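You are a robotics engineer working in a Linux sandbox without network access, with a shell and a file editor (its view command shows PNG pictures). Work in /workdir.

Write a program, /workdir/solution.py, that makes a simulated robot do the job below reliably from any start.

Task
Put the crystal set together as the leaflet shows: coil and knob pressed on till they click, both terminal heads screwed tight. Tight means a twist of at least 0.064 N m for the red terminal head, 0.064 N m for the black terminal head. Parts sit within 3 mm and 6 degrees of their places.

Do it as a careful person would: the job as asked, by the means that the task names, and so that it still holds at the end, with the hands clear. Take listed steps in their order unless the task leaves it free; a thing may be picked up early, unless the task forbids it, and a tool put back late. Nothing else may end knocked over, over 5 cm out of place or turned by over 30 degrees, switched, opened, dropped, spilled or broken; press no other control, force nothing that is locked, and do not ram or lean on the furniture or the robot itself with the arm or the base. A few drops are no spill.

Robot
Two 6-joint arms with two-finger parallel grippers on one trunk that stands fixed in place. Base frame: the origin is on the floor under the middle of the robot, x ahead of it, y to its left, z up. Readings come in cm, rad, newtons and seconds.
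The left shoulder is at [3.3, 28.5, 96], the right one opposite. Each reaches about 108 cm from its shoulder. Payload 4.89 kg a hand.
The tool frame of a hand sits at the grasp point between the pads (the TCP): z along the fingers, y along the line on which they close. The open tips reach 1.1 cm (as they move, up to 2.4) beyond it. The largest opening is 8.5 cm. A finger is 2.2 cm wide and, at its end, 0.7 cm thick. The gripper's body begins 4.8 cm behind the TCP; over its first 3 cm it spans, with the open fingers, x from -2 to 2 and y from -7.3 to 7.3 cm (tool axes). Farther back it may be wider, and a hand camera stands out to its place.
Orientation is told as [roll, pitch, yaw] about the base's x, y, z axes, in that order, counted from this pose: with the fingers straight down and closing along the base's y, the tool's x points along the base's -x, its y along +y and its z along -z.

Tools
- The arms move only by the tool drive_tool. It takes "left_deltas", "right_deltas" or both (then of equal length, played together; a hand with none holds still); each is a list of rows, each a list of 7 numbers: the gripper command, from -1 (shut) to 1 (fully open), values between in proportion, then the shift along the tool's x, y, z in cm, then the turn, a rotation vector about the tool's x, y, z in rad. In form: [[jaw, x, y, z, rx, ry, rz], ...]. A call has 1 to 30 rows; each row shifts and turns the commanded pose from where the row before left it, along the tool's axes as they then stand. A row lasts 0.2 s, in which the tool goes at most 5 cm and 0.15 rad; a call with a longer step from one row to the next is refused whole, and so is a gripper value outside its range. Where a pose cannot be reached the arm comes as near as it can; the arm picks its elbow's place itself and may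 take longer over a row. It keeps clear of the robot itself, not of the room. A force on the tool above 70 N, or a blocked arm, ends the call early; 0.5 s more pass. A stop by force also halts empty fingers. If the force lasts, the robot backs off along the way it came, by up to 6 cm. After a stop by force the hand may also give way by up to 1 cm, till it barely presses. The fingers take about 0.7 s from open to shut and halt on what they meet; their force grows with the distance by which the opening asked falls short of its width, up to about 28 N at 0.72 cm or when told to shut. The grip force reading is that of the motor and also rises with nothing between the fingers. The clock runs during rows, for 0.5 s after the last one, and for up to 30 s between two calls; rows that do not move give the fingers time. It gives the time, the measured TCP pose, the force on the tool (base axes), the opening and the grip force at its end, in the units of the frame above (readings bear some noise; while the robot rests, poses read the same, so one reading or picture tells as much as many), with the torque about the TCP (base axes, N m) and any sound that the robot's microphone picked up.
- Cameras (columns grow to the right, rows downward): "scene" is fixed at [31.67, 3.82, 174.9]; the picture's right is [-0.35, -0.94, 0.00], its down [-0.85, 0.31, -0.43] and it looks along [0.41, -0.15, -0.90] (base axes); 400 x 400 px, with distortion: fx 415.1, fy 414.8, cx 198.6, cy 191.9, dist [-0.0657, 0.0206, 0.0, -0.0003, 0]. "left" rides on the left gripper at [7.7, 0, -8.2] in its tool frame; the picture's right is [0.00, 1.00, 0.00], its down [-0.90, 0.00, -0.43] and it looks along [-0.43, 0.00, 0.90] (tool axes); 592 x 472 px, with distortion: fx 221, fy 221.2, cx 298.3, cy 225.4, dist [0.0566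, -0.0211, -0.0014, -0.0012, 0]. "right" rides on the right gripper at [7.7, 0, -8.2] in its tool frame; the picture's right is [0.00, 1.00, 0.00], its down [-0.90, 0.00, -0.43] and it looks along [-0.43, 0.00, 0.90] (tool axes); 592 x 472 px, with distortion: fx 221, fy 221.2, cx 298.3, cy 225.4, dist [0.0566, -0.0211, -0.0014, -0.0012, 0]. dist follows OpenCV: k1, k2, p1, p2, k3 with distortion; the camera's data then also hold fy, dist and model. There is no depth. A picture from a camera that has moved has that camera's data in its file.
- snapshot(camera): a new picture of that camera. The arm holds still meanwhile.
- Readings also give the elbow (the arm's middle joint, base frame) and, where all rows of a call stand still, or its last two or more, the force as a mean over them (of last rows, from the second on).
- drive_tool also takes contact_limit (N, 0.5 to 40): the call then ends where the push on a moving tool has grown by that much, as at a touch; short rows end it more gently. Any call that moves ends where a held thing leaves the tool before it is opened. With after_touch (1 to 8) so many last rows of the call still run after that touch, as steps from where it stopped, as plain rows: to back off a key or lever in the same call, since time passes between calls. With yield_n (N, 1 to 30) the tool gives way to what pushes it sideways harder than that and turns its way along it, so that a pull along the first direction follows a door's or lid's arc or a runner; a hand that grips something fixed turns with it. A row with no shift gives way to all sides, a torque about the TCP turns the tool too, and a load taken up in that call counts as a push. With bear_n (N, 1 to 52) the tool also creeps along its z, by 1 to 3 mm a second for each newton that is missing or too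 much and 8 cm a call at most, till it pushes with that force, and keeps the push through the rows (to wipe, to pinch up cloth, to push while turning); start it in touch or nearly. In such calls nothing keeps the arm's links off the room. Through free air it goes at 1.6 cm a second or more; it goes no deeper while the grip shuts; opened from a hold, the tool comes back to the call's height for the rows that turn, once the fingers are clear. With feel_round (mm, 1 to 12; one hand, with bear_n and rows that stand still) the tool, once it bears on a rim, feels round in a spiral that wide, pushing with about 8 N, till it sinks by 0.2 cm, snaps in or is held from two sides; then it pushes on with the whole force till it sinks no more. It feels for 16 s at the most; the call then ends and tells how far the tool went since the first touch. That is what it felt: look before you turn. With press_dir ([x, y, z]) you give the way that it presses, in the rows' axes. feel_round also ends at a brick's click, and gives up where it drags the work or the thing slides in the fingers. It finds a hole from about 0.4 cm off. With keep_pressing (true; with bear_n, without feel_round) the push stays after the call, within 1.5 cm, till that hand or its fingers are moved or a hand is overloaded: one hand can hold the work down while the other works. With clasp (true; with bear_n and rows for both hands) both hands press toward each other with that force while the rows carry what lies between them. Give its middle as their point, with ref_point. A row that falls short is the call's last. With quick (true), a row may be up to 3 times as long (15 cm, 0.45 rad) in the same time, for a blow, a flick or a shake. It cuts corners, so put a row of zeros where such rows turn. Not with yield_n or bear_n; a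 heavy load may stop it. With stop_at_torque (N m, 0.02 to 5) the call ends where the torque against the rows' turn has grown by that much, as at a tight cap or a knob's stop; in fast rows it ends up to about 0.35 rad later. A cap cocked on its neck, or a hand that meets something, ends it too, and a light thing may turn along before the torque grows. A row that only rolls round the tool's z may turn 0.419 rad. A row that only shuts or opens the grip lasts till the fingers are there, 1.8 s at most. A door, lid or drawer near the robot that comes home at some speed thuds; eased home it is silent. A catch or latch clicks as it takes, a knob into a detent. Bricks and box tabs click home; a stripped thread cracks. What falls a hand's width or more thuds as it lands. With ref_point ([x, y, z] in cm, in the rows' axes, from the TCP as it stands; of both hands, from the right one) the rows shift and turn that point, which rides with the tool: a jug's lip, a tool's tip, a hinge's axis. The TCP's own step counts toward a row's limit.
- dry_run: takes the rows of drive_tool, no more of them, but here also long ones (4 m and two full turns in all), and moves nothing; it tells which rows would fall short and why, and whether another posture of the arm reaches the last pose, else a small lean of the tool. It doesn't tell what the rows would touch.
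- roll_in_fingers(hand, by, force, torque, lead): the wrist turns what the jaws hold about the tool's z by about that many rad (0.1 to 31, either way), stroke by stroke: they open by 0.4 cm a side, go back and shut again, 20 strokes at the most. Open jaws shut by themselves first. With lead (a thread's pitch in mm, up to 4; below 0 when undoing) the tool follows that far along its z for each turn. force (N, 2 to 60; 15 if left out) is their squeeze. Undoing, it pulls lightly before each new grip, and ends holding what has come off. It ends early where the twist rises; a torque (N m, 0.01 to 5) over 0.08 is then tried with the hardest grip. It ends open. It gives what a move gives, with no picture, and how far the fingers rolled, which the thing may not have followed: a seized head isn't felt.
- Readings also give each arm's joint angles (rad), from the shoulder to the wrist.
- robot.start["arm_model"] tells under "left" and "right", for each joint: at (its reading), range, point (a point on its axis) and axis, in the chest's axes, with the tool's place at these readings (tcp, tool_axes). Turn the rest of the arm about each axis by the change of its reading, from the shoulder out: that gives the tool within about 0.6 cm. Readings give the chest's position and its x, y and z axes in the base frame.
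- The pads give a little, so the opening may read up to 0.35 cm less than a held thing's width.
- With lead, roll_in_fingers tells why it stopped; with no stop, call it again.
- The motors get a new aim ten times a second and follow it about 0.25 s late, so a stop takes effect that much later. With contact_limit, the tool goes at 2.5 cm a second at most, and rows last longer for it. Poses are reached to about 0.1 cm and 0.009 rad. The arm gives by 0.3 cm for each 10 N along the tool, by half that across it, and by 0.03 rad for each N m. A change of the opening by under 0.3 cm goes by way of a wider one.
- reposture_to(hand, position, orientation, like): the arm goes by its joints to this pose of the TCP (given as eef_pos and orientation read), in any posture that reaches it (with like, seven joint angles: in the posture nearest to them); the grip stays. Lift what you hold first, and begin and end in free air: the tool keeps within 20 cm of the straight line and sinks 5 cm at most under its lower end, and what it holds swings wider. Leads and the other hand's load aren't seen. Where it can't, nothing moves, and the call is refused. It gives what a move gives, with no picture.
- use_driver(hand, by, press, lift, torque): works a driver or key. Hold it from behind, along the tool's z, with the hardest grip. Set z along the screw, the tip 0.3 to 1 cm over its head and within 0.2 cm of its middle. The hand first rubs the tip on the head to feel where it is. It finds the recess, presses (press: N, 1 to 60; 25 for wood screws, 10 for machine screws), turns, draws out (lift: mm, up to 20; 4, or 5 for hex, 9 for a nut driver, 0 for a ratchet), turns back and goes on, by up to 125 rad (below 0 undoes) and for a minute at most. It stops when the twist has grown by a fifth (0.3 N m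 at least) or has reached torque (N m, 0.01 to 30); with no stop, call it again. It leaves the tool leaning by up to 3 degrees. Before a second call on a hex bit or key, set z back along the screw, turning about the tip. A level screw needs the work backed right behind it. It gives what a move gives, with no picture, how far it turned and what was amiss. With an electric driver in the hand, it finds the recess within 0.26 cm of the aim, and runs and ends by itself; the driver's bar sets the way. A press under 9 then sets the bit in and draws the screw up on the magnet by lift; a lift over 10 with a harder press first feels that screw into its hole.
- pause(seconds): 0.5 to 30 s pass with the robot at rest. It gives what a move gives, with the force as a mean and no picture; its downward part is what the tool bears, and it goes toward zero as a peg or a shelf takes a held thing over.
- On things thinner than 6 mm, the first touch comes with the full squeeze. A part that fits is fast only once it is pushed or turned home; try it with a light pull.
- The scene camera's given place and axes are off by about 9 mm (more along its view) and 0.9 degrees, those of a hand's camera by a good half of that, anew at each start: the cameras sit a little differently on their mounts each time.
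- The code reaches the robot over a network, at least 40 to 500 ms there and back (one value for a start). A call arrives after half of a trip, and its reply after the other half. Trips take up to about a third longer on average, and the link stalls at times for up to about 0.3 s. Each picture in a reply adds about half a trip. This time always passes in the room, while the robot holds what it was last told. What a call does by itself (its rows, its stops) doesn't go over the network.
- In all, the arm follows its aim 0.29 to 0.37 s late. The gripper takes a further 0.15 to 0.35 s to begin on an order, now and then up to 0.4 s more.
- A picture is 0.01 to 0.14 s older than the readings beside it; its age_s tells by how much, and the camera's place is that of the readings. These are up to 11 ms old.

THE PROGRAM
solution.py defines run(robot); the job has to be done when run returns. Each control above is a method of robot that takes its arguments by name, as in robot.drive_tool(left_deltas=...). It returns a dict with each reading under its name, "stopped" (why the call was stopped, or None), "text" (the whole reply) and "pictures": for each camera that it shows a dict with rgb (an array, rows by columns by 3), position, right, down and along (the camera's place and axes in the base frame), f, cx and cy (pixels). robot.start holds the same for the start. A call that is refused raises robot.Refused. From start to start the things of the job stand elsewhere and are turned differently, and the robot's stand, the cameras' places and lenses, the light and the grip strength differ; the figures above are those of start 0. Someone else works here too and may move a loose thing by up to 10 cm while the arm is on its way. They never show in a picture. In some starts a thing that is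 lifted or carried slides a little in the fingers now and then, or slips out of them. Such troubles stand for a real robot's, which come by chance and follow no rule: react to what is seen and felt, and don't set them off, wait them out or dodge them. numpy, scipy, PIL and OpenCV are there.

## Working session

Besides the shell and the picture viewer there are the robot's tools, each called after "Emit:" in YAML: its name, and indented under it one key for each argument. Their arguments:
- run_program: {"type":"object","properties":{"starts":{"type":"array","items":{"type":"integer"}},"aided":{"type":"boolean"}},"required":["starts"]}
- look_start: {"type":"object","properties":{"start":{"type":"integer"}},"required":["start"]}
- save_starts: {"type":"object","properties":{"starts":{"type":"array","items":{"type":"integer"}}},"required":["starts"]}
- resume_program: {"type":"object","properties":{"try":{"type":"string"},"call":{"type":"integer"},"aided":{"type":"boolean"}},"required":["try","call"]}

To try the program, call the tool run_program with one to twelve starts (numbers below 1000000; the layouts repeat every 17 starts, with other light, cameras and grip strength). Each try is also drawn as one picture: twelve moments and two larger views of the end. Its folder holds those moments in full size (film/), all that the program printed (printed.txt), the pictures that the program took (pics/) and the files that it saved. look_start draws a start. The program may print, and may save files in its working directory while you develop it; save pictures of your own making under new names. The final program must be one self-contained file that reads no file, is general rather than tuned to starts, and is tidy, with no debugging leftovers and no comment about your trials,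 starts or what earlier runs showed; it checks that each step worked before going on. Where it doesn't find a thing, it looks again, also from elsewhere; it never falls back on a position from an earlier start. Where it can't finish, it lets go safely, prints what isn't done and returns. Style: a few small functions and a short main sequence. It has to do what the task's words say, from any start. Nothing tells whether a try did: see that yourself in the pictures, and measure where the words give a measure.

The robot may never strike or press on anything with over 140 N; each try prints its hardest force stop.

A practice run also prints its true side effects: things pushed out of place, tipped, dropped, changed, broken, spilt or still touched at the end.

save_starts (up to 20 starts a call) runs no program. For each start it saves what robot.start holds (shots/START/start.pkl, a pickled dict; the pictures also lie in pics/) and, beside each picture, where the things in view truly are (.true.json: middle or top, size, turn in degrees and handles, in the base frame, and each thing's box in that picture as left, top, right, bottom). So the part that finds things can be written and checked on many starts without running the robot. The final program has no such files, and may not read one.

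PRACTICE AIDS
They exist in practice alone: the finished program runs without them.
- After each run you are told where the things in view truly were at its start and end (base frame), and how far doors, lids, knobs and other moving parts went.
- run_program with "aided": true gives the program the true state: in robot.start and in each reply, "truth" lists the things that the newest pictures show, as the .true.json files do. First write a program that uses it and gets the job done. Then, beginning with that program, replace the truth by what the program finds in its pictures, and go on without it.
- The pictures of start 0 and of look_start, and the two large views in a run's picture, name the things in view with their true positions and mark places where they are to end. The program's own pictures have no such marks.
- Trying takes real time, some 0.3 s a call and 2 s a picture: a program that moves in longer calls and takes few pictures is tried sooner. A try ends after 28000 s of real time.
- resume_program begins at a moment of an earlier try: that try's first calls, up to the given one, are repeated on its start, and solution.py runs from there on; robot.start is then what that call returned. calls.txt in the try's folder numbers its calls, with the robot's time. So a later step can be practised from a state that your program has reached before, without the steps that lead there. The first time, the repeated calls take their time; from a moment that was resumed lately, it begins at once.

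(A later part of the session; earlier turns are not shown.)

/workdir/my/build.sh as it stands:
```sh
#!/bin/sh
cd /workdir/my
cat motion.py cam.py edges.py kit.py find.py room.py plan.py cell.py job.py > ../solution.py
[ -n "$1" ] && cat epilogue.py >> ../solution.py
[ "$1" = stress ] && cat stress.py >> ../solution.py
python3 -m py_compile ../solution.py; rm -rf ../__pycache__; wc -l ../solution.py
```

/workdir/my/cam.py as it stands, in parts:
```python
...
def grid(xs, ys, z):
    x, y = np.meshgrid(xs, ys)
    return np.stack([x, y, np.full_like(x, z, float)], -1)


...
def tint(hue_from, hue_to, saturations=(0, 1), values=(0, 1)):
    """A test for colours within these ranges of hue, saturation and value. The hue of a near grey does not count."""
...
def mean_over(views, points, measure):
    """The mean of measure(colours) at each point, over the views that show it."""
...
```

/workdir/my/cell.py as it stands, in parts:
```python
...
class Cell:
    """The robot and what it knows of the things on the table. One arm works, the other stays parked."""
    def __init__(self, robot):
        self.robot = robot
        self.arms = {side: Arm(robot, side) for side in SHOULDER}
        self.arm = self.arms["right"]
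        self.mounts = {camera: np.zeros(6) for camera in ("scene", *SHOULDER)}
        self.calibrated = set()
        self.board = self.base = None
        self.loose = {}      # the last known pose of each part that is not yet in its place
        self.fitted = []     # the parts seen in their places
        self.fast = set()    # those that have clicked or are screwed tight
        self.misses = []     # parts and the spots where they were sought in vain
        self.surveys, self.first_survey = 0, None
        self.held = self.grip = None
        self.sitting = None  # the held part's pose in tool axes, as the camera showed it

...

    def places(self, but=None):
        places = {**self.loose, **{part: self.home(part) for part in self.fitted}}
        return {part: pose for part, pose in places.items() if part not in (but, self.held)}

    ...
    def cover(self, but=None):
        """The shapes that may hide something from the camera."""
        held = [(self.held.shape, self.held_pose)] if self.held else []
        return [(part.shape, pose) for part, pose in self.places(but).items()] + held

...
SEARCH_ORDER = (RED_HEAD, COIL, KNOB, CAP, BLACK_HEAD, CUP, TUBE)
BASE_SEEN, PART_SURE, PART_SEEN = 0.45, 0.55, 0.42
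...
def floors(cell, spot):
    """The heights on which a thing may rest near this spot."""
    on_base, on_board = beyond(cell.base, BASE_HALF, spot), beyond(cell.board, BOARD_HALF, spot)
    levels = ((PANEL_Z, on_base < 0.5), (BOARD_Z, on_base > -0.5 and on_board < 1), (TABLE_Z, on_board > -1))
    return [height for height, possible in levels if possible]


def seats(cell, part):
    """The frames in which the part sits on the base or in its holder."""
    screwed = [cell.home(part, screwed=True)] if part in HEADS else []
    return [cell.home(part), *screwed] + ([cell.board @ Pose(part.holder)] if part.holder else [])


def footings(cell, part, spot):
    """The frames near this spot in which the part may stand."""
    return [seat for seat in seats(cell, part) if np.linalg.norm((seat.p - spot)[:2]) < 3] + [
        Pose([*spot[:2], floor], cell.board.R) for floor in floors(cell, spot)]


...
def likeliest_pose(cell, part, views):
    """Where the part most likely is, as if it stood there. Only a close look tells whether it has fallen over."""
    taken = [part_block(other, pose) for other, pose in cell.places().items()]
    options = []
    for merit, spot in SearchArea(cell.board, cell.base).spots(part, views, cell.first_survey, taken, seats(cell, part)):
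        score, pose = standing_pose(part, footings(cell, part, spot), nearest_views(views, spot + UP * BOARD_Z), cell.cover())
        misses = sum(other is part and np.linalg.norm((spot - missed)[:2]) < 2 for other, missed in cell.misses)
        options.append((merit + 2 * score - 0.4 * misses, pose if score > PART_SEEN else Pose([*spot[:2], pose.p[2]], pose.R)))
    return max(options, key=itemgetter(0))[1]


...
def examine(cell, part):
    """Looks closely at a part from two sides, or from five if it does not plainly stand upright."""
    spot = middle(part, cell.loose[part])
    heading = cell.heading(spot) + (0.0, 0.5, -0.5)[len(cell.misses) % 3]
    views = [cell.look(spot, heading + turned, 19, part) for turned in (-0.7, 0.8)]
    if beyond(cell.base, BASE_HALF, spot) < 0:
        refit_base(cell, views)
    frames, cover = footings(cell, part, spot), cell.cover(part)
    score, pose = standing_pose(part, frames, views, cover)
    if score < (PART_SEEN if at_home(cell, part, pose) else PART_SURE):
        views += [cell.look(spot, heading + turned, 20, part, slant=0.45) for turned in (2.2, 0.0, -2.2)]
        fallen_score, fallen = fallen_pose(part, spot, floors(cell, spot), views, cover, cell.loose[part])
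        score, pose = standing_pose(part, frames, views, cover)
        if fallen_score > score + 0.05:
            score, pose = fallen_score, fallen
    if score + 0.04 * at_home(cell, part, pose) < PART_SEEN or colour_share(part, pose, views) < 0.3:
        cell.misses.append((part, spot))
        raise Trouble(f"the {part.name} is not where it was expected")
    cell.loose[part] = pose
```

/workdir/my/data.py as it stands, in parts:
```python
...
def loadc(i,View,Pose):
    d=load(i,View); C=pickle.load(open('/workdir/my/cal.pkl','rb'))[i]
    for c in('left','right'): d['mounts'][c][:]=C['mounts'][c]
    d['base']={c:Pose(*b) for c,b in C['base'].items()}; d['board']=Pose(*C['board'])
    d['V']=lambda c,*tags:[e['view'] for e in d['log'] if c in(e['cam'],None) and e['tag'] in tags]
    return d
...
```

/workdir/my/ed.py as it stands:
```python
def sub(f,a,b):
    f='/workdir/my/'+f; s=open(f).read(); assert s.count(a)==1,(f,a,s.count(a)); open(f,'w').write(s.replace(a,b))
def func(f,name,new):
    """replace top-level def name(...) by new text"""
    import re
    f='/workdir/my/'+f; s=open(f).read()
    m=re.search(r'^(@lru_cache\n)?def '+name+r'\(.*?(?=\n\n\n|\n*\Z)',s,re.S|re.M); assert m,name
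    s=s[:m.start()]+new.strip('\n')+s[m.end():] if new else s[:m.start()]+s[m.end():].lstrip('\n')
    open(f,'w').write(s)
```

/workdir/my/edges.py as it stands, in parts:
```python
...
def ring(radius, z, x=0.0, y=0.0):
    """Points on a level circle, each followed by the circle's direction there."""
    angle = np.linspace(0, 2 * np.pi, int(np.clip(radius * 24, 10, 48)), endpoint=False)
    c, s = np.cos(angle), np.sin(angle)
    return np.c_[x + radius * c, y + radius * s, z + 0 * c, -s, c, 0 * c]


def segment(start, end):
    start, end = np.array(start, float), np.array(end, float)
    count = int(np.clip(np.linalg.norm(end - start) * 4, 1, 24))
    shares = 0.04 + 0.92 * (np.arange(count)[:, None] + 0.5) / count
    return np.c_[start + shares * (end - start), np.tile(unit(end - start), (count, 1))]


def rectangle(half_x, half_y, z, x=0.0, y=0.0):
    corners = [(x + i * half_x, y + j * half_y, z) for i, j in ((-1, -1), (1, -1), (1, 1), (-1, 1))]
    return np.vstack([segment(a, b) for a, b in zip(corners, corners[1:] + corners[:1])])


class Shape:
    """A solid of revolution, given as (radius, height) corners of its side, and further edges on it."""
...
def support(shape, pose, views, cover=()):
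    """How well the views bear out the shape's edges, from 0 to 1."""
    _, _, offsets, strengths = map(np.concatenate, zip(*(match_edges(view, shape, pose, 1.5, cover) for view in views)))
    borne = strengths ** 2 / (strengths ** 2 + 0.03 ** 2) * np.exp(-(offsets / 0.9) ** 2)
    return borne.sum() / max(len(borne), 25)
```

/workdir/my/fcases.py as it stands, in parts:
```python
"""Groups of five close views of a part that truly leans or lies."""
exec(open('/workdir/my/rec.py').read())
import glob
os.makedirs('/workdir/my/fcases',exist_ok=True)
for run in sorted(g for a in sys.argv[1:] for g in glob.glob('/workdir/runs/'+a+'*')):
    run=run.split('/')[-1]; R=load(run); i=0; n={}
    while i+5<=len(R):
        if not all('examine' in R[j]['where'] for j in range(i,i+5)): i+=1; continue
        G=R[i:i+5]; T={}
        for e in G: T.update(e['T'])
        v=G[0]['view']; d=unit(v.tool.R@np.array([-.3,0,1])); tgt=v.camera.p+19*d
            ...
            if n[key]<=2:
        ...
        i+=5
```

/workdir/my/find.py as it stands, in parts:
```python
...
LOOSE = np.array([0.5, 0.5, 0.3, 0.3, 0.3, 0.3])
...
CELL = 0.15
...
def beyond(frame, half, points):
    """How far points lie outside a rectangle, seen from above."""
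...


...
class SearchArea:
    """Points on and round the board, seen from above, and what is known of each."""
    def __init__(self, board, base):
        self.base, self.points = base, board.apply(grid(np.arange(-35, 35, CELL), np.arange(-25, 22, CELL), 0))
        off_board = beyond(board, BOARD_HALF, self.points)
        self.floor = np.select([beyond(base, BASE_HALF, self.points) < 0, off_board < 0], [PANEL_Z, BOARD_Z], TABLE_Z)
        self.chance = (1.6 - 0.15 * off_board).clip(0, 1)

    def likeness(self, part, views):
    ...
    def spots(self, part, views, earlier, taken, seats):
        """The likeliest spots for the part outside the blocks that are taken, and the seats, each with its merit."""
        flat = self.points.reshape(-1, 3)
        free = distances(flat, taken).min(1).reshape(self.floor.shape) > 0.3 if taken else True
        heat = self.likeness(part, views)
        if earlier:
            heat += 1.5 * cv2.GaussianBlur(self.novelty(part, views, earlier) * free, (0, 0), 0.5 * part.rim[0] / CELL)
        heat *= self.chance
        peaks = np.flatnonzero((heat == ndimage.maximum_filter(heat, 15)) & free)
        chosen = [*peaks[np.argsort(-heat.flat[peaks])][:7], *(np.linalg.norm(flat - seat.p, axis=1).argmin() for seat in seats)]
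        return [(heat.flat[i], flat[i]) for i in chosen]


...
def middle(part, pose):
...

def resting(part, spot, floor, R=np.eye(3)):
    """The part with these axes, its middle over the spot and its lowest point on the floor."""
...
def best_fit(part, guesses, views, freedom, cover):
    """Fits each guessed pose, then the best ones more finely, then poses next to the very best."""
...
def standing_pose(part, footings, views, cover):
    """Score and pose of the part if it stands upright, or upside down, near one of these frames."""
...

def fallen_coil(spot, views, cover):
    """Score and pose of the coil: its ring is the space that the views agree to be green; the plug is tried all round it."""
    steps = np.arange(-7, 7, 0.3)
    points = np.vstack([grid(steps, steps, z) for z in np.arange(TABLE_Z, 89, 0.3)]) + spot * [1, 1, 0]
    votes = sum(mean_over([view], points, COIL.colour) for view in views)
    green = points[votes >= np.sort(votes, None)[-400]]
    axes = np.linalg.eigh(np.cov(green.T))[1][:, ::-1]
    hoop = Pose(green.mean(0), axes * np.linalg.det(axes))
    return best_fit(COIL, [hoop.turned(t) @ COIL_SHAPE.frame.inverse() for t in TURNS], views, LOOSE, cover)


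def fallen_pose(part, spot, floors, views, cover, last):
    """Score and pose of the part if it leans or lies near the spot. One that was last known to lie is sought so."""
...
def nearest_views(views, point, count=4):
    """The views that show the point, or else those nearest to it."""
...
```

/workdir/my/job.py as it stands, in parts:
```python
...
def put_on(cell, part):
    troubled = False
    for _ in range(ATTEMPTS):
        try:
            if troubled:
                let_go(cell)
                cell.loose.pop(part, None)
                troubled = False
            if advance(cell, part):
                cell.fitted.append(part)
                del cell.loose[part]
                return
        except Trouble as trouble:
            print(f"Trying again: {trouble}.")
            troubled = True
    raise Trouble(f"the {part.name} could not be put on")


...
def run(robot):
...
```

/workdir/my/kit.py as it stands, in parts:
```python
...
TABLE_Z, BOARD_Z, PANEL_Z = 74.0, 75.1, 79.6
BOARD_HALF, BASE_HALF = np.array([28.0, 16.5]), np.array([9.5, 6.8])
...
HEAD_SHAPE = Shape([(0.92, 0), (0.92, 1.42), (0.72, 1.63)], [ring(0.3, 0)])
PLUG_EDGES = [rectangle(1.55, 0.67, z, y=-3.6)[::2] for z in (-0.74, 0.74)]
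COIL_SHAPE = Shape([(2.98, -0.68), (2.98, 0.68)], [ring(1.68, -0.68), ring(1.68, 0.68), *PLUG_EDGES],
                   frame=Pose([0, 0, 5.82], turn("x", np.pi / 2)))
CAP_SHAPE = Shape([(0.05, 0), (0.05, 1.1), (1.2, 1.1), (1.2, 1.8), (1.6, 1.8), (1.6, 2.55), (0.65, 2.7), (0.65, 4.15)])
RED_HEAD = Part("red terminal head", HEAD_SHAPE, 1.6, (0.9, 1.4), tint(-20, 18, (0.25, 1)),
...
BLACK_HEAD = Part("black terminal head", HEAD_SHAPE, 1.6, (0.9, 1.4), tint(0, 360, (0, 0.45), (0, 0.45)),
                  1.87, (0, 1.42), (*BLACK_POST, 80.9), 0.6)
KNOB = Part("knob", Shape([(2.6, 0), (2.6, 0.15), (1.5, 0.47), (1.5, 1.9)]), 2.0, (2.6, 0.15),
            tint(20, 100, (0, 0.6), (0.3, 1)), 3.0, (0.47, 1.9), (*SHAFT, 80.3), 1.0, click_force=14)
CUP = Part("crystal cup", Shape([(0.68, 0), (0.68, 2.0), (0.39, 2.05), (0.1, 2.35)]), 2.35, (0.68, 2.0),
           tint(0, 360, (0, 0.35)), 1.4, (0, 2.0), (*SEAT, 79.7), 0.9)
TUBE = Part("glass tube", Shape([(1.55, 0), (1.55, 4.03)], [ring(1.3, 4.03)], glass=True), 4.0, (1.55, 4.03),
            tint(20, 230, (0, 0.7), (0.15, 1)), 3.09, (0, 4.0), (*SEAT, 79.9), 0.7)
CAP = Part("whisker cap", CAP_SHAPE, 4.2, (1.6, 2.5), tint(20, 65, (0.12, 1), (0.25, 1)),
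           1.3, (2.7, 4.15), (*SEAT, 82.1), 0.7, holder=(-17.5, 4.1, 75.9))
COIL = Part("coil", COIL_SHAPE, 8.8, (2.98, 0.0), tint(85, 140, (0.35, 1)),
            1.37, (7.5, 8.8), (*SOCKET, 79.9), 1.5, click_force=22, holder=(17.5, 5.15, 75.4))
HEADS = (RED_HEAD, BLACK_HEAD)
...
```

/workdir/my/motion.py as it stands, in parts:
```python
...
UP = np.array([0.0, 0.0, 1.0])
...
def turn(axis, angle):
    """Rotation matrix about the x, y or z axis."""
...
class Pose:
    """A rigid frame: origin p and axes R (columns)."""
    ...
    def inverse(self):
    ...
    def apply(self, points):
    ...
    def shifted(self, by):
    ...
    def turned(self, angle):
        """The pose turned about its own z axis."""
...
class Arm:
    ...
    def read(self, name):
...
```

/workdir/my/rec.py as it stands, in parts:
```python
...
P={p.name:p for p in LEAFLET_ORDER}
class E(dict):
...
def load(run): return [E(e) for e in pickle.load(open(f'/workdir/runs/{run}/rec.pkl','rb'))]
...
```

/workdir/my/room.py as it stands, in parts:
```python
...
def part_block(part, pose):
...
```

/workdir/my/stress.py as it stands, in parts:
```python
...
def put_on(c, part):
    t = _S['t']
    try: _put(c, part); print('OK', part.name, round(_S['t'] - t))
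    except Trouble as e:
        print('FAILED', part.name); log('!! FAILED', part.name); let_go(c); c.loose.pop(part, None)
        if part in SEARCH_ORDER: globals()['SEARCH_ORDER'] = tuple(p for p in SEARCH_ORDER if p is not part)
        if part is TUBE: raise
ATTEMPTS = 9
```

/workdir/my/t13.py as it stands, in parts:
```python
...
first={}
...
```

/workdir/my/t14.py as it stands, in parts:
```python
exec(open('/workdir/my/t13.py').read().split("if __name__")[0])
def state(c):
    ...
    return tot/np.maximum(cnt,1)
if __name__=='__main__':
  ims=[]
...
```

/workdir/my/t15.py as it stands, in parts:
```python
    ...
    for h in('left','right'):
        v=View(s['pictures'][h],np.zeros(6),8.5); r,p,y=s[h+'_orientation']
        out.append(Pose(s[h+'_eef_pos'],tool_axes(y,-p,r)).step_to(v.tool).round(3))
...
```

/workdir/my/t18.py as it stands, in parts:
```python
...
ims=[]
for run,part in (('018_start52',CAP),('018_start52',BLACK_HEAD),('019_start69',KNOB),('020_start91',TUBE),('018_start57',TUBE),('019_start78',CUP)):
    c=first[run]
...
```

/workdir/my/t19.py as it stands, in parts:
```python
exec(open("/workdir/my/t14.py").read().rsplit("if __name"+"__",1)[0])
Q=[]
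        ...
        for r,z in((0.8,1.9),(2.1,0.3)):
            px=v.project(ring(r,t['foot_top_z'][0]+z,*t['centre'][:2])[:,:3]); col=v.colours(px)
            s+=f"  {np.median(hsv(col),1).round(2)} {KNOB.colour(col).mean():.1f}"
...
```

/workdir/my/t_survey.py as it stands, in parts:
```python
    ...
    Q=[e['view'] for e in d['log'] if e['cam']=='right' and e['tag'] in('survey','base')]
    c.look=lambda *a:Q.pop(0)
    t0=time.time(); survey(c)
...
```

View /workdir/my/v.png

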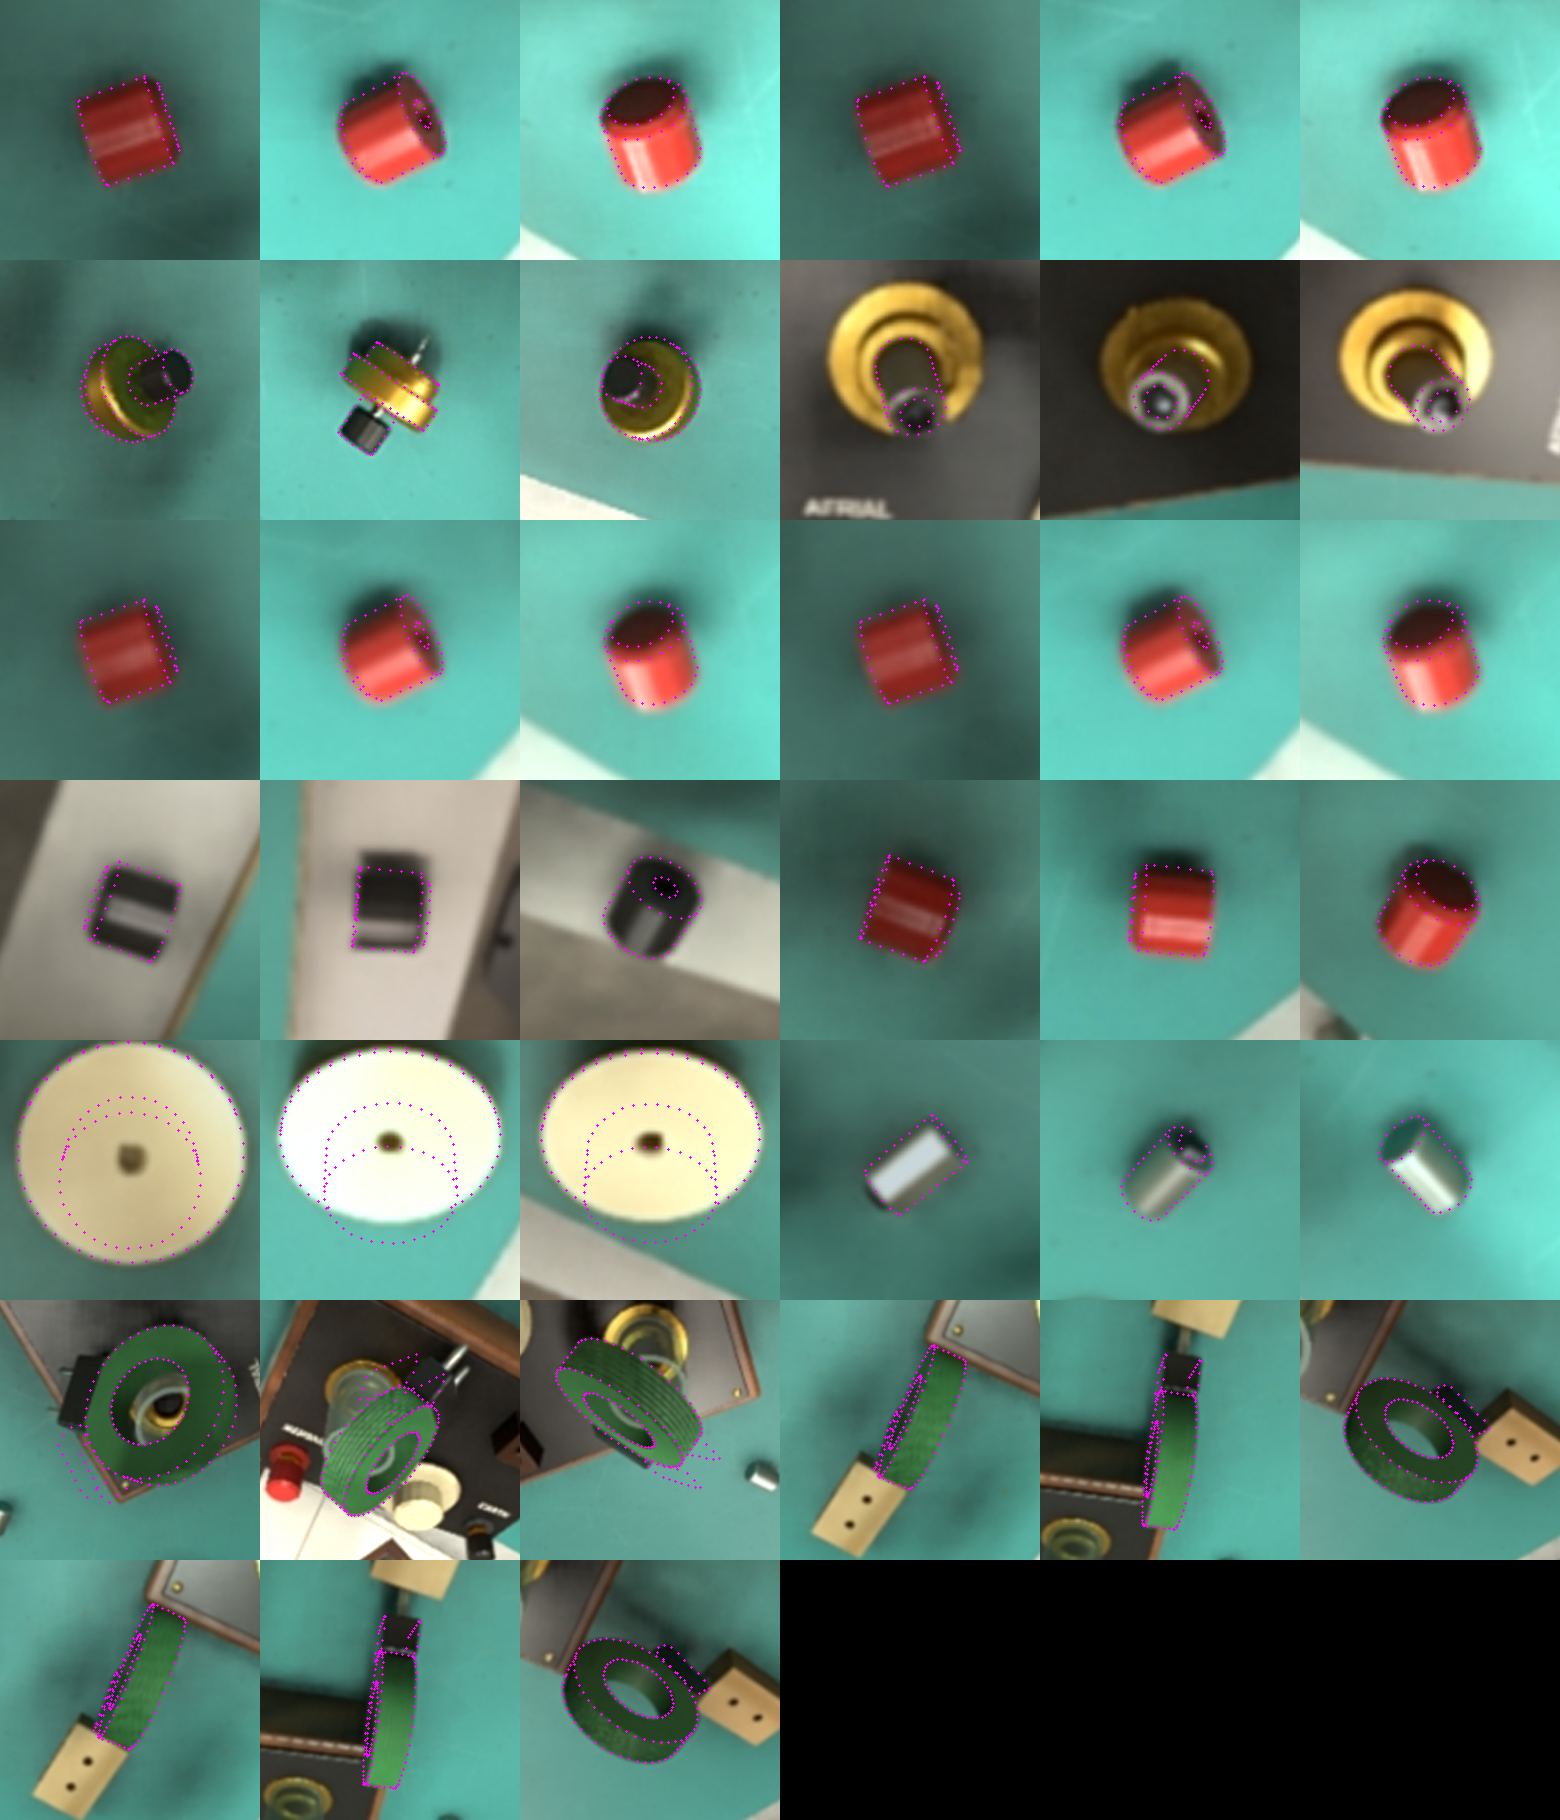

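```bash
cd /workdir/my; cat > t22.py <<'E'
exec(open('/workdir/my/rec.py').read())
import glob,types
ims=[]
PINS=[segment((x,-4.3,0),(x,-5.8,0)) for x in(-1.15,-.75,.75,1.15)]
PLUG=Shape(marks=[*(rectangle(1.55,0.67,z,y=-3.6) for z in(-.74,.74)),*PINS,*(segment((x,-4.27,-.74),(x,-4.27,.74)) for x in(-1.55,1.55))],frame=COIL_SHAPE.frame)
for f in sorted(glob.glob('/workdir/my/fcases/*')):
    c=pickle.load(open(f,'rb')); G=[E(e) for e in c['G']]; p=P[c['part']]; t=c['t']
    if p is not COIL: continue
    V=[e['view'] for e in G]
    PL=G[-1]['PL']; spot=middle(p,PL[p]); cover=[(q.shape,z) for q,z in PL.items() if q is not p]
    sc,pose=fallen_coil(spot,V,cover); hoop=pose@COIL_SHAPE.frame
    out=[]
    for a in np.arange(72)*np.pi/36:
        q=hoop.turned(a)@COIL_SHAPE.frame.inverse()
        pts=(q@COIL_SHAPE.frame).apply(grid(np.arange(-1.3,1.4,.26),[-3.4,-3.7,-4.0],0).reshape(-1,3))
        dark=mean_over(V,pts,tint(0,360,(0,1),(0,.22))).mean()
        out.append((support(PLUG,q,V,cover+[(COIL_SHAPE,q)]),dark,round(a*57.3),round(q.tilt*57.3),np.linalg.norm(q.apply([0,0,4.4])-t['centre'])))
    print(f[-20:],t['tilt'])
    for key in(lambda o:-o[0],lambda o:-o[1],lambda o:-o[0]-.3*o[1]): print('  ',[tuple(round(float(x),2) for x in o) for o in sorted(out,key=key)[:5]])
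E
python3 t22.py
```

```text
/020_start91_421.pkl 52
   [(0.34, 0.72, 310.0, 53.0, 0.04), (0.23, 0.68, 315.0, 56.0, 0.15), (0.21, 0.16, 135.0, 124.0, 2.84), (0.21, 0.2, 140.0, 121.0, 2.83), (0.21, 0.51, 265.0, 43.0, 1.07)]
   [(0.2, 0.72, 305.0, 50.0, 0.1), (0.34, 0.72, 310.0, 53.0, 0.04), (0.17, 0.69, 300.0, 48.0, 0.23), (0.18, 0.68, 295.0, 46.0, 0.35), (0.23, 0.68, 315.0, 56.0, 0.15)]
   [(0.34, 0.72, 310.0, 53.0, 0.04), (0.23, 0.68, 315.0, 56.0, 0.15), (0.2, 0.72, 305.0, 50.0, 0.1), (0.18, 0.68, 295.0, 46.0, 0.35), (0.18, 0.64, 290.0, 44.0, 0.47)]
/020_start95_441.pkl 40
   [(0.39, 0.4, 0.0, 41.0, 0.06), (0.33, 0.41, 355.0, 36.0, 0.1), (0.3, 0.38, 5.0, 46.0, 0.16), (0.29, 0.41, 350.0, 31.0, 0.22), (0.25, 0.39, 345.0, 26.0, 0.34)]
   [(0.33, 0.41, 355.0, 36.0, 0.1), (0.29, 0.41, 350.0, 31.0, 0.22), (0.39, 0.4, 0.0, 41.0, 0.06), (0.25, 0.39, 345.0, 26.0, 0.34), (0.21, 0.39, 340.0, 21.0, 0.46)]
   [(0.39, 0.4, 0.0, 41.0, 0.06), (0.33, 0.41, 355.0, 36.0, 0.1), (0.3, 0.38, 5.0, 46.0, 0.16), (0.29, 0.41, 350.0, 31.0, 0.22), (0.25, 0.39, 345.0, 26.0, 0.34)]
/020_start95_455.pkl 40
   [(0.42, 0.38, 0.0, 41.0, 0.07), (0.33, 0.38, 355.0, 36.0, 0.1), (0.31, 0.39, 350.0, 31.0, 0.21), (0.29, 0.37, 5.0, 46.0, 0.18), (0.27, 0.38, 345.0, 26.0, 0.33)]
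   [(0.22, 0.4, 340.0, 21.0, 0.45), (0.31, 0.39, 350.0, 31.0, 0.21), (0.21, 0.39, 335.0, 16.0, 0.57), (0.33, 0.38, 355.0, 36.0, 0.1), (0.42, 0.38, 0.0, 41.0, 0.07)]
   [(0.42, 0.38, 0.0, 41.0, 0.07), (0.33, 0.38, 355.0, 36.0, 0.1), (0.31, 0.39, 350.0, 31.0, 0.21), (0.29, 0.37, 5.0, 46.0, 0.18), (0.27, 0.38, 345.0, 26.0, 0.33)]
```

```bash
cd /workdir/my; python3 - <<'E'
exec(open('/workdir/my/ed.py').read())
func('find.py','fallen_coil','''def fallen_coil(spot, views, cover):
    """Score and pose of the coil: its ring is the space that the views agree to be green; the plug is tried all round it."""
    steps, to_foot = np.arange(-7, 7, 0.3), COIL_SHAPE.frame.inverse()
    points = np.vstack([grid(steps, steps, z) for z in np.arange(TABLE_Z, 89, 0.3)]) + spot * [1, 1, 0]
    votes = sum(mean_over([view], points, COIL.colour) for view in views)
    green = points[votes >= np.sort(votes, None)[-400]]
    axes = np.linalg.eigh(np.cov(green.T))[1][:, ::-1]
    _, pose = best_fit(COIL, [Pose(green.mean(0), axes * np.linalg.det(axes)) @ to_foot], views, LOOSE, cover)
    poses = [(pose @ COIL_SHAPE.frame).turned(angle) @ to_foot for angle in np.arange(0, 2 * np.pi, 0.04)]
    pose = max(poses, key=lambda one: support(PLUG_SHAPE, one, views, [*cover, (COIL_SHAPE, one)]))
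    return support(COIL_SHAPE, pose, views, cover), pose
''')
sub('kit.py','''PLUG_EDGES = [rectangle(1.55, 0.67, z, y=-3.6)[::2] for z in (-0.74, 0.74)]
COIL_SHAPE = Shape([(2.98, -0.68), (2.98, 0.68)], [ring(1.68, -0.68), ring(1.68, 0.68), *PLUG_EDGES],
                   frame=Pose([0, 0, 5.82], turn("x", np.pi / 2)))
''','''PLUG_EDGES = np.vstack([rectangle(1.55, 0.67, z, y=-3.6) for z in (-0.74, 0.74)])
PIN_EDGES = np.vstack([segment((x, -4.3, 0), (x, -5.8, 0)) for x in (-1.15, -0.75, 0.75, 1.15)])
COIL_SHAPE = Shape([(2.98, -0.68), (2.98, 0.68)], [ring(1.68, -0.68), ring(1.68, 0.68), PLUG_EDGES[::2]],
                   frame=Pose([0, 0, 5.82], turn("x", np.pi / 2)))
PLUG_SHAPE = Shape(marks=[PLUG_EDGES, PIN_EDGES], frame=COIL_SHAPE.frame)
''')
sub('stress.py','''    t = _S['t']
    try:''','''    t = _S['t']
    if part in HEADS or (part is CAP and TUBE not in c.fitted): return
    try:''')
sub('stress.py','''        if part is TUBE: raise
ATTEMPTS = 9''','''ATTEMPTS = 9
look_over = lambda c: []''')
sub('t_survey.py','c.look=lambda *a:Q.pop(0)','c.look=lambda *a:Q.pop(0); c.arm.rise=c.arm.set_gap=lambda *a:0')
E
python3 t21.py 020_start9; cd ..; (timeout 570 python3 my/t_survey.py 34 35 36 37 38 39 40 41 > /tmp/s1 2>&1 & timeout 570 python3 my/t_survey.py 42 43 44 45 46 47 48 49 50 > /tmp/s2 2>&1; wait; cat /tmp/s1 /tmp/s2)
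```

```text
020_start91_421 coil 2s fallen 0.65 stand 0.14 col 0.99 err [ 0. -0. -0.] tilt 53 52
020_start95_441 coil 2s fallen 0.64 stand 0.24 col 0.98 err [-0. -0.  0.] tilt 41 40
020_start95_455 coil 2s fallen 0.63 stand 0.26 col 0.98 err [-0.  -0.1  0. ] tilt 41 40
34 41s board [-0.  -0.2] -0.4 base [0.1  0.01] 0.09 0.08 0.13 0.08 0.06 0.07 0.09 coil yaw -0 holder [17.4  5.1]
35 39s board [-0.  -0.2] -0.0 base [-0.04 -0.01] 0.03 0.10 0.03 0.13 0.07 0.08 0.06 coil yaw 0 holder [17.4  5.1]
36 38s board [-0.1 -0.2] 0.2 base [-0.04 -0.03] 0.12 0.04 0.07 0.01 0.07 0.07 0.05 coil yaw 0 holder [17.5  5.2]
37 39s board [-0.1 -0.1] -0.1 base [-0.04  0.02] 0.09 0.18 0.11 0.11 0.09 0.09 0.11 coil yaw -0 holder [17.6  5.2]
38 38s board [-0.  -0.1] -0.0 base [-0.    0.02] 0.06 0.01 0.07 0.08 0.01 0.09 0.05 coil yaw 0 holder [17.5  5.2]
39 40s board [-0.2  0. ] -0.1 base [-0.04  0.01] 0.04 0.12 0.11 0.11 0.03 0.08 0.04 coil yaw 0 holder [17.6  5.2]
40 41s board [-0.2  0. ] -0.1 base [-0.02  0.05] 0.02 0.07 0.10 0.10 0.09 0.01 0.06 coil yaw -0 holder [17.6  5.1]
41 40s board [-0.1  0.1] 0.1 base [-0.02  0.11] 0.19 0.16 0.11 0.10 0.02 0.07 0.14 coil yaw 0 holder [17.7  5. ]
42 40s board [-0.1 -0. ] 0.3 base [-0.1   0.02] 0.12 0.08 0.13 0.13 0.13 0.05 0.07 coil yaw -0 holder [17.6  5. ]
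43 39s board [-0.1 -0. ] 0.5 base [-0.02  0.07] 0.07 0.06 0.07 23.00 0.07 0.07 0.11 coil yaw 1 holder [17.5  5.2]
44 39s board [-0.1 -0.1] 0.2 base [-0.   -0.02] 0.09 0.11 0.45 0.03 0.08 0.02 0.06 coil yaw 0 holder [17.5  5.1]
45 37s board [-0.1 -0.1] -0.4 base [ 0.03 -0.04] 0.03 0.04 0.12 0.10 0.04 0.07 0.03 coil yaw 0 holder [17.5  5.2]
46 38s board [-0.  -0.2] 0.0 base [-0.08 -0.05] 0.14 0.13 0.10 0.05 0.12 0.06 0.15 coil yaw -0 holder [17.4  5.3]
47 39s board [-0.1 -0.2] 0.0 base [-0.07 -0.11] 0.05 0.06 0.06 0.06 0.08 0.09 0.06 coil yaw 0 holder [17.5  5.2]
48 40s board [-0.1 -0. ] 0.3 base [ 0.06 -0.04] 0.09 0.11 0.07 0.10 0.14 0.08 0.17 coil yaw 1 holder [17.5  5.1]
49 40s board [ 0. -0.] -0.1 base [0.01 0.12] 0.12 0.11 0.60 0.12 0.12 0.13 0.06 coil yaw -0 holder [17.4  5.1]
50 34s board [ 0.  -0.1] 0.4 base [ 0.05 -0.09] 0.13 0.17 0.15 0.13 0.11 0.04 0.10 coil yaw 0 holder [17.5  5. ]
```

```bash
cd /workdir; cat > my/t23.py <<'E'
exec(open("/workdir/my/t14.py").read().rsplit("if __name"+"__",1)[0])
import types
class R0:
    start={f'{h}_{k}':v for h in('left','right') for k,v in(('eef_pos',[50,0,100]),('orientation',[0,0,0]))}
def show(c,part,V,T,tag,fall=True):
    taken=[part_block(o,q) for o,q in c.places().items()]; s=f'{tag} {part.name[:5]} tilt {T[part.name]["tilt"]}:'
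    for merit,spot in SearchArea(c.board,c.base).spots(part,V,None,taken,seats(c,part)):
        near=nearest_views(V,spot+UP*BOARD_Z)
        sc,pose=standing_pose(part,footings(c,part,spot),near,c.cover())
        f=fallen_pose(part,spot,floors(c,spot),near,c.cover(),Pose([0,0,0]))[0] if fall else 0
        d=np.linalg.norm(spot[:2]-T[part.name]['centre'][:2])
        s+=f" {'*' if d<1.5 else ''}{c.board.inverse().apply(spot)[:2].round().astype(int)}{merit:.2f}/{sc:.2f}/{f:.2f}"
    print(s,flush=True)
def prep(B,b,T,part):
    c=Cell(R0); c.board,c.base=B,b
    for p in SEARCH_ORDER[:SEARCH_ORDER.index(part)]:
        t=T[p.name]; c.loose[p]=resting(p,np.array(t['centre']),t['foot_top_z'][0],turn('z',math.radians(t['yaw'])))
    return c
if __name__=='__main__':
  for i,part in((43,CUP),(39,BLACK_HEAD),(44,KNOB),(49,KNOB)):
    d=data.loadc(i,View,Pose); T={N[n].name:t for n,t in d['truth'].items() if n in N}
    show(prep(d['board'],d['base']['right'],T,part),part,d['V']('right','survey'),T,i)
  for run,part in(('018_start60',CUP),('019_start77',CUP),('019_start73',BLACK_HEAD),('019_start78',KNOB),('019_start66',KNOB),('020_start95',KNOB)):
    c=first[run]; V,B,b,_=state(c); show(prep(B,b,c['T'],part),part,V,c['T'],run[-2:])
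E
time python3 my/t23.py
```

```text
43 cryst tilt 41: *[ -6 -17]0.61/0.28/0.59 [-29 -21]0.54/0.32/0.32 [-32  19]0.44/0.22/0.31 [-31 -15]0.41/0.15/0.27 [-33  21]0.38/0.26/0.39 [-13 -20]0.38/0.21/0.42 [-32  -1]0.38/0.11/0.32 [1 0]0.20/0.42/0.50
39 black tilt 90: *[ 14 -18]0.66/0.45/0.60 [ 32 -16]0.39/0.26/0.46 [  2 -21]0.28/0.25/0.47 [-35   4]0.27/0.22/0.34 [31 -1]0.27/0.21/0.54 [  4 -15]0.27/0.37/0.43 [ 32 -13]0.26/0.21/0.47 [-4 15]0.05/0.27/0.42 [-4 15]0.05/0.27/0.42
44 knob tilt 16: *[ -2 -18]0.44/0.29/0.71 [-31 -13]0.42/0.25/0.28 [-32  17]0.33/0.21/0.23 [-32 -11]0.30/0.18/0.19 [-32  19]0.27/0.17/0.34 [ -7 -19]0.27/0.12/0.26 [-31  -1]0.26/0.12/0.31 [-3 11]0.00/0.10/0.19
49 knob tilt 17: *[ 10 -17]0.62/0.38/0.68 [-30   4]0.37/0.09/0.20 [ 15 -18]0.31/0.09/0.17 [-30  -2]0.30/0.11/0.46 [  5 -19]0.30/0.13/0.18 [-33  17]0.29/0.24/0.23 [30  1]0.29/0.10/0.25 [2 6]0.00/0.16/0.17
60 cryst tilt 41: *[ -6 -17]0.61/0.25/0.55 [-29 -20]0.57/0.31/0.48 [-33  19]0.46/0.23/0.36 [15  4]0.45/0.28/0.41 [-30 -14]0.44/0.13/0.27 [-32 -14]0.42/0.18/0.40 [-31   1]0.40/0.12/0.37 [1 0]0.21/0.41/0.48
77 cryst tilt 41: *[ -6 -17]0.58/0.29/0.61 [ 29 -19]0.51/0.29/0.36 [-32  19]0.48/0.21/0.31 [-31 -13]0.40/0.19/0.35 [-30  -2]0.39/0.15/0.30 [ 15 -20]0.39/0.21/0.38 [-31 -15]0.39/0.16/0.28 [1 0]0.24/0.44/0.56
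73 black tilt 90: *[ 15 -18]0.54/0.30/0.44 [ 32 -15]0.42/0.22/0.33 [-31 -15]0.35/0.16/0.25 [-29 -21]0.34/0.25/0.63 [-11 -21]0.33/0.23/0.52 [ 14 -21]0.31/0.23/0.52 [ 16 -21]0.30/0.21/0.61 [-5 14]0.05/0.23/0.34 [-5 14]0.05/0.23/0.34
78 knob tilt 16: *[ -3 -18]0.46/0.28/0.67 [-32 -13]0.40/0.21/0.28 [-33  18]0.27/0.15/0.27 [-33  17]0.26/0.23/0.23 [ -8 -19]0.24/0.10/0.17 [31 11]0.23/0.12/0.25 [ -7 -19]0.23/0.10/0.17 [-4 11]0.00/0.11/0.19
66 knob tilt 17: *[ 10 -17]0.60/0.33/0.65 [ 30 -18]0.38/0.11/0.16 [  5 -18]0.32/0.09/0.25 [ 15 -18]0.32/0.12/0.18 [-30   4]0.30/0.09/0.20 [-33 -13]0.29/0.23/0.24 [-34   9]0.29/0.16/0.17 [2 6]0.00/0.10/0.16
95 knob tilt 16: *[ -3 -18]0.51/0.25/0.58 [-32 -13]0.40/0.24/0.24 [-32   2]0.35/0.13/0.37 [-32  16]0.31/0.20/0.23 [  2 -19]0.27/0.11/0.15 [-30   0]0.27/0.11/0.41 [ -8 -19]0.25/0.10/0.16 [-4 11]0.00/0.12/0.17
real	4m9.197s
user	4m8.096s
sys	0m1.477s
```

```bash
cd /workdir/my; python3 - <<'E'
exec(open('/workdir/my/ed.py').read())
sub('find.py','''        self.base, self.points = base, board.apply(grid(np.arange(-35, 35, CELL), np.arange(-25, 22, CELL), 0))
        off_board = beyond(board, BOARD_HALF, self.points)
        self.floor = np.select([beyond(base, BASE_HALF, self.points) < 0, off_board < 0], [PANEL_Z, BOARD_Z], TABLE_Z)
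        self.chance = (1.6 - 0.15 * off_board).clip(0, 1)
''','''        local = grid(np.arange(-35, 35, CELL), np.arange(-25, 22, CELL), 0)
        self.base, self.points = base, board.apply(local)
        on_top = [beyond(base, BASE_HALF, self.points) < 0, beyond(board, BOARD_HALF, self.points) < 0]
        self.floor = np.select(on_top, [PANEL_Z, BOARD_Z], TABLE_Z)
        self.chance = (1.6 - 0.15 * (abs(local[..., :2]) - BOARD_HALF + [2.5, 0]).clip(0).sum(-1)).clip(0, 1)
''')
sub('find.py','heat += 1.5 * cv2','heat += 1.2 * cv2')
sub('cell.py','''        options.append((merit + 2 * score - 0.4 * misses, pose if score > PART_SEEN else Pose([*spot[:2], pose.p[2]], pose.R)))
''','''        pose = pose if score > PART_SEEN else pose.shifted((spot - pose.p) * [1, 1, 0])
        options.append((merit + 4 * score ** 3 - 0.3 * misses, pose))
''')
sub('cell.py','''        cell.misses.append((part, spot))
''','')
sub('cell.py','''        self.misses = []     # parts and the spots where they were sought in vain''','''        self.misses = []     # parts and the spots from which they could not be put on''')
sub('cell.py','''    def places(self, but=None):''','''    def forget(self, part):
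        """Gives up the part's pose, so that it is sought again."""
        if part in self.loose:
            self.misses.append((part, middle(part, self.loose.pop(part))))

    def places(self, but=None):''')
sub('job.py','cell.loose.pop(part, None)','cell.forget(part)')
E
cd ..; my/build.sh dev; (python3 my/mock.py 46 | tail -3; timeout 500 python3 my/t_survey.py 43 39 44 49 41 )& timeout 550 python3 my/t_survey.py 34 35 36 37 38 40 42 45 46 47; wait; my/build.sh stress
```

```text
1540 ../solution.py
The crystal set is put together.
time 531.9999999999922 calls 317 cpu 25
34 45s board [-0.  -0.2] -0.4 base [0.1  0.01] 0.09 0.08 0.13 0.08 0.06 0.07 0.09 coil yaw -0 holder [17.4  5.1]
43 43s board [-0.1 -0. ] 0.5 base [-0.02  0.07] 0.07 0.06 0.07 0.36 0.07 0.07 0.11 coil yaw 1 holder [17.5  5.2]
35 40s board [-0.  -0.2] -0.0 base [-0.04 -0.01] 0.03 0.10 0.03 0.13 0.07 0.08 0.06 coil yaw 0 holder [17.4  5.1]
39 44s board [-0.2  0. ] -0.1 base [-0.04  0.01] 0.04 0.12 0.11 0.11 0.03 0.08 0.04 coil yaw 0 holder [17.6  5.2]
36 43s board [-0.1 -0.2] 0.2 base [-0.04 -0.03] 0.12 0.04 0.07 0.01 0.07 0.07 0.05 coil yaw 0 holder [17.5  5.2]
44 41s board [-0.1 -0.1] 0.2 base [-0.   -0.02] 0.09 0.11 0.45 0.03 0.08 0.02 0.06 coil yaw 0 holder [17.5  5.1]
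37 40s board [-0.1 -0.1] -0.1 base [-0.04  0.02] 0.09 0.18 0.11 0.11 0.09 0.09 0.11 coil yaw -0 holder [17.6  5.2]
49 38s board [ 0. -0.] -0.1 base [0.01 0.12] 0.12 0.11 0.60 0.12 0.12 0.13 0.06 coil yaw -0 holder [17.4  5.1]
38 37s board [-0.  -0.1] -0.0 base [-0.    0.02] 0.06 0.01 0.07 0.08 0.01 0.09 0.05 coil yaw 0 holder [17.5  5.2]
41 39s board [-0.1  0.1] 0.1 base [-0.02  0.11] 0.19 0.16 0.11 0.10 0.02 0.07 0.14 coil yaw 0 holder [17.7  5. ]
40 38s board [-0.2  0. ] -0.1 base [-0.02  0.05] 0.02 0.07 0.10 0.10 0.09 0.01 0.06 coil yaw -0 holder [17.6  5.1]
42 37s board [-0.1 -0. ] 0.3 base [-0.1   0.02] 0.12 0.08 0.13 0.13 0.13 0.05 0.07 coil yaw -0 holder [17.6  5. ]
45 37s board [-0.1 -0.1] -0.4 base [ 0.03 -0.04] 0.03 0.04 0.12 0.10 0.04 0.07 0.03 coil yaw 0 holder [17.5  5.2]
46 37s board [-0.  -0.2] 0.0 base [-0.08 -0.05] 0.14 0.13 0.10 0.05 0.12 0.06 0.15 coil yaw -0 holder [17.4  5.3]
47 37s board [-0.1 -0.2] 0.0 base [-0.07 -0.11] 0.05 0.06 0.06 0.06 0.08 0.09 0.06 coil yaw 0 holder [17.5  5.2]
1572 ../solution.py
```

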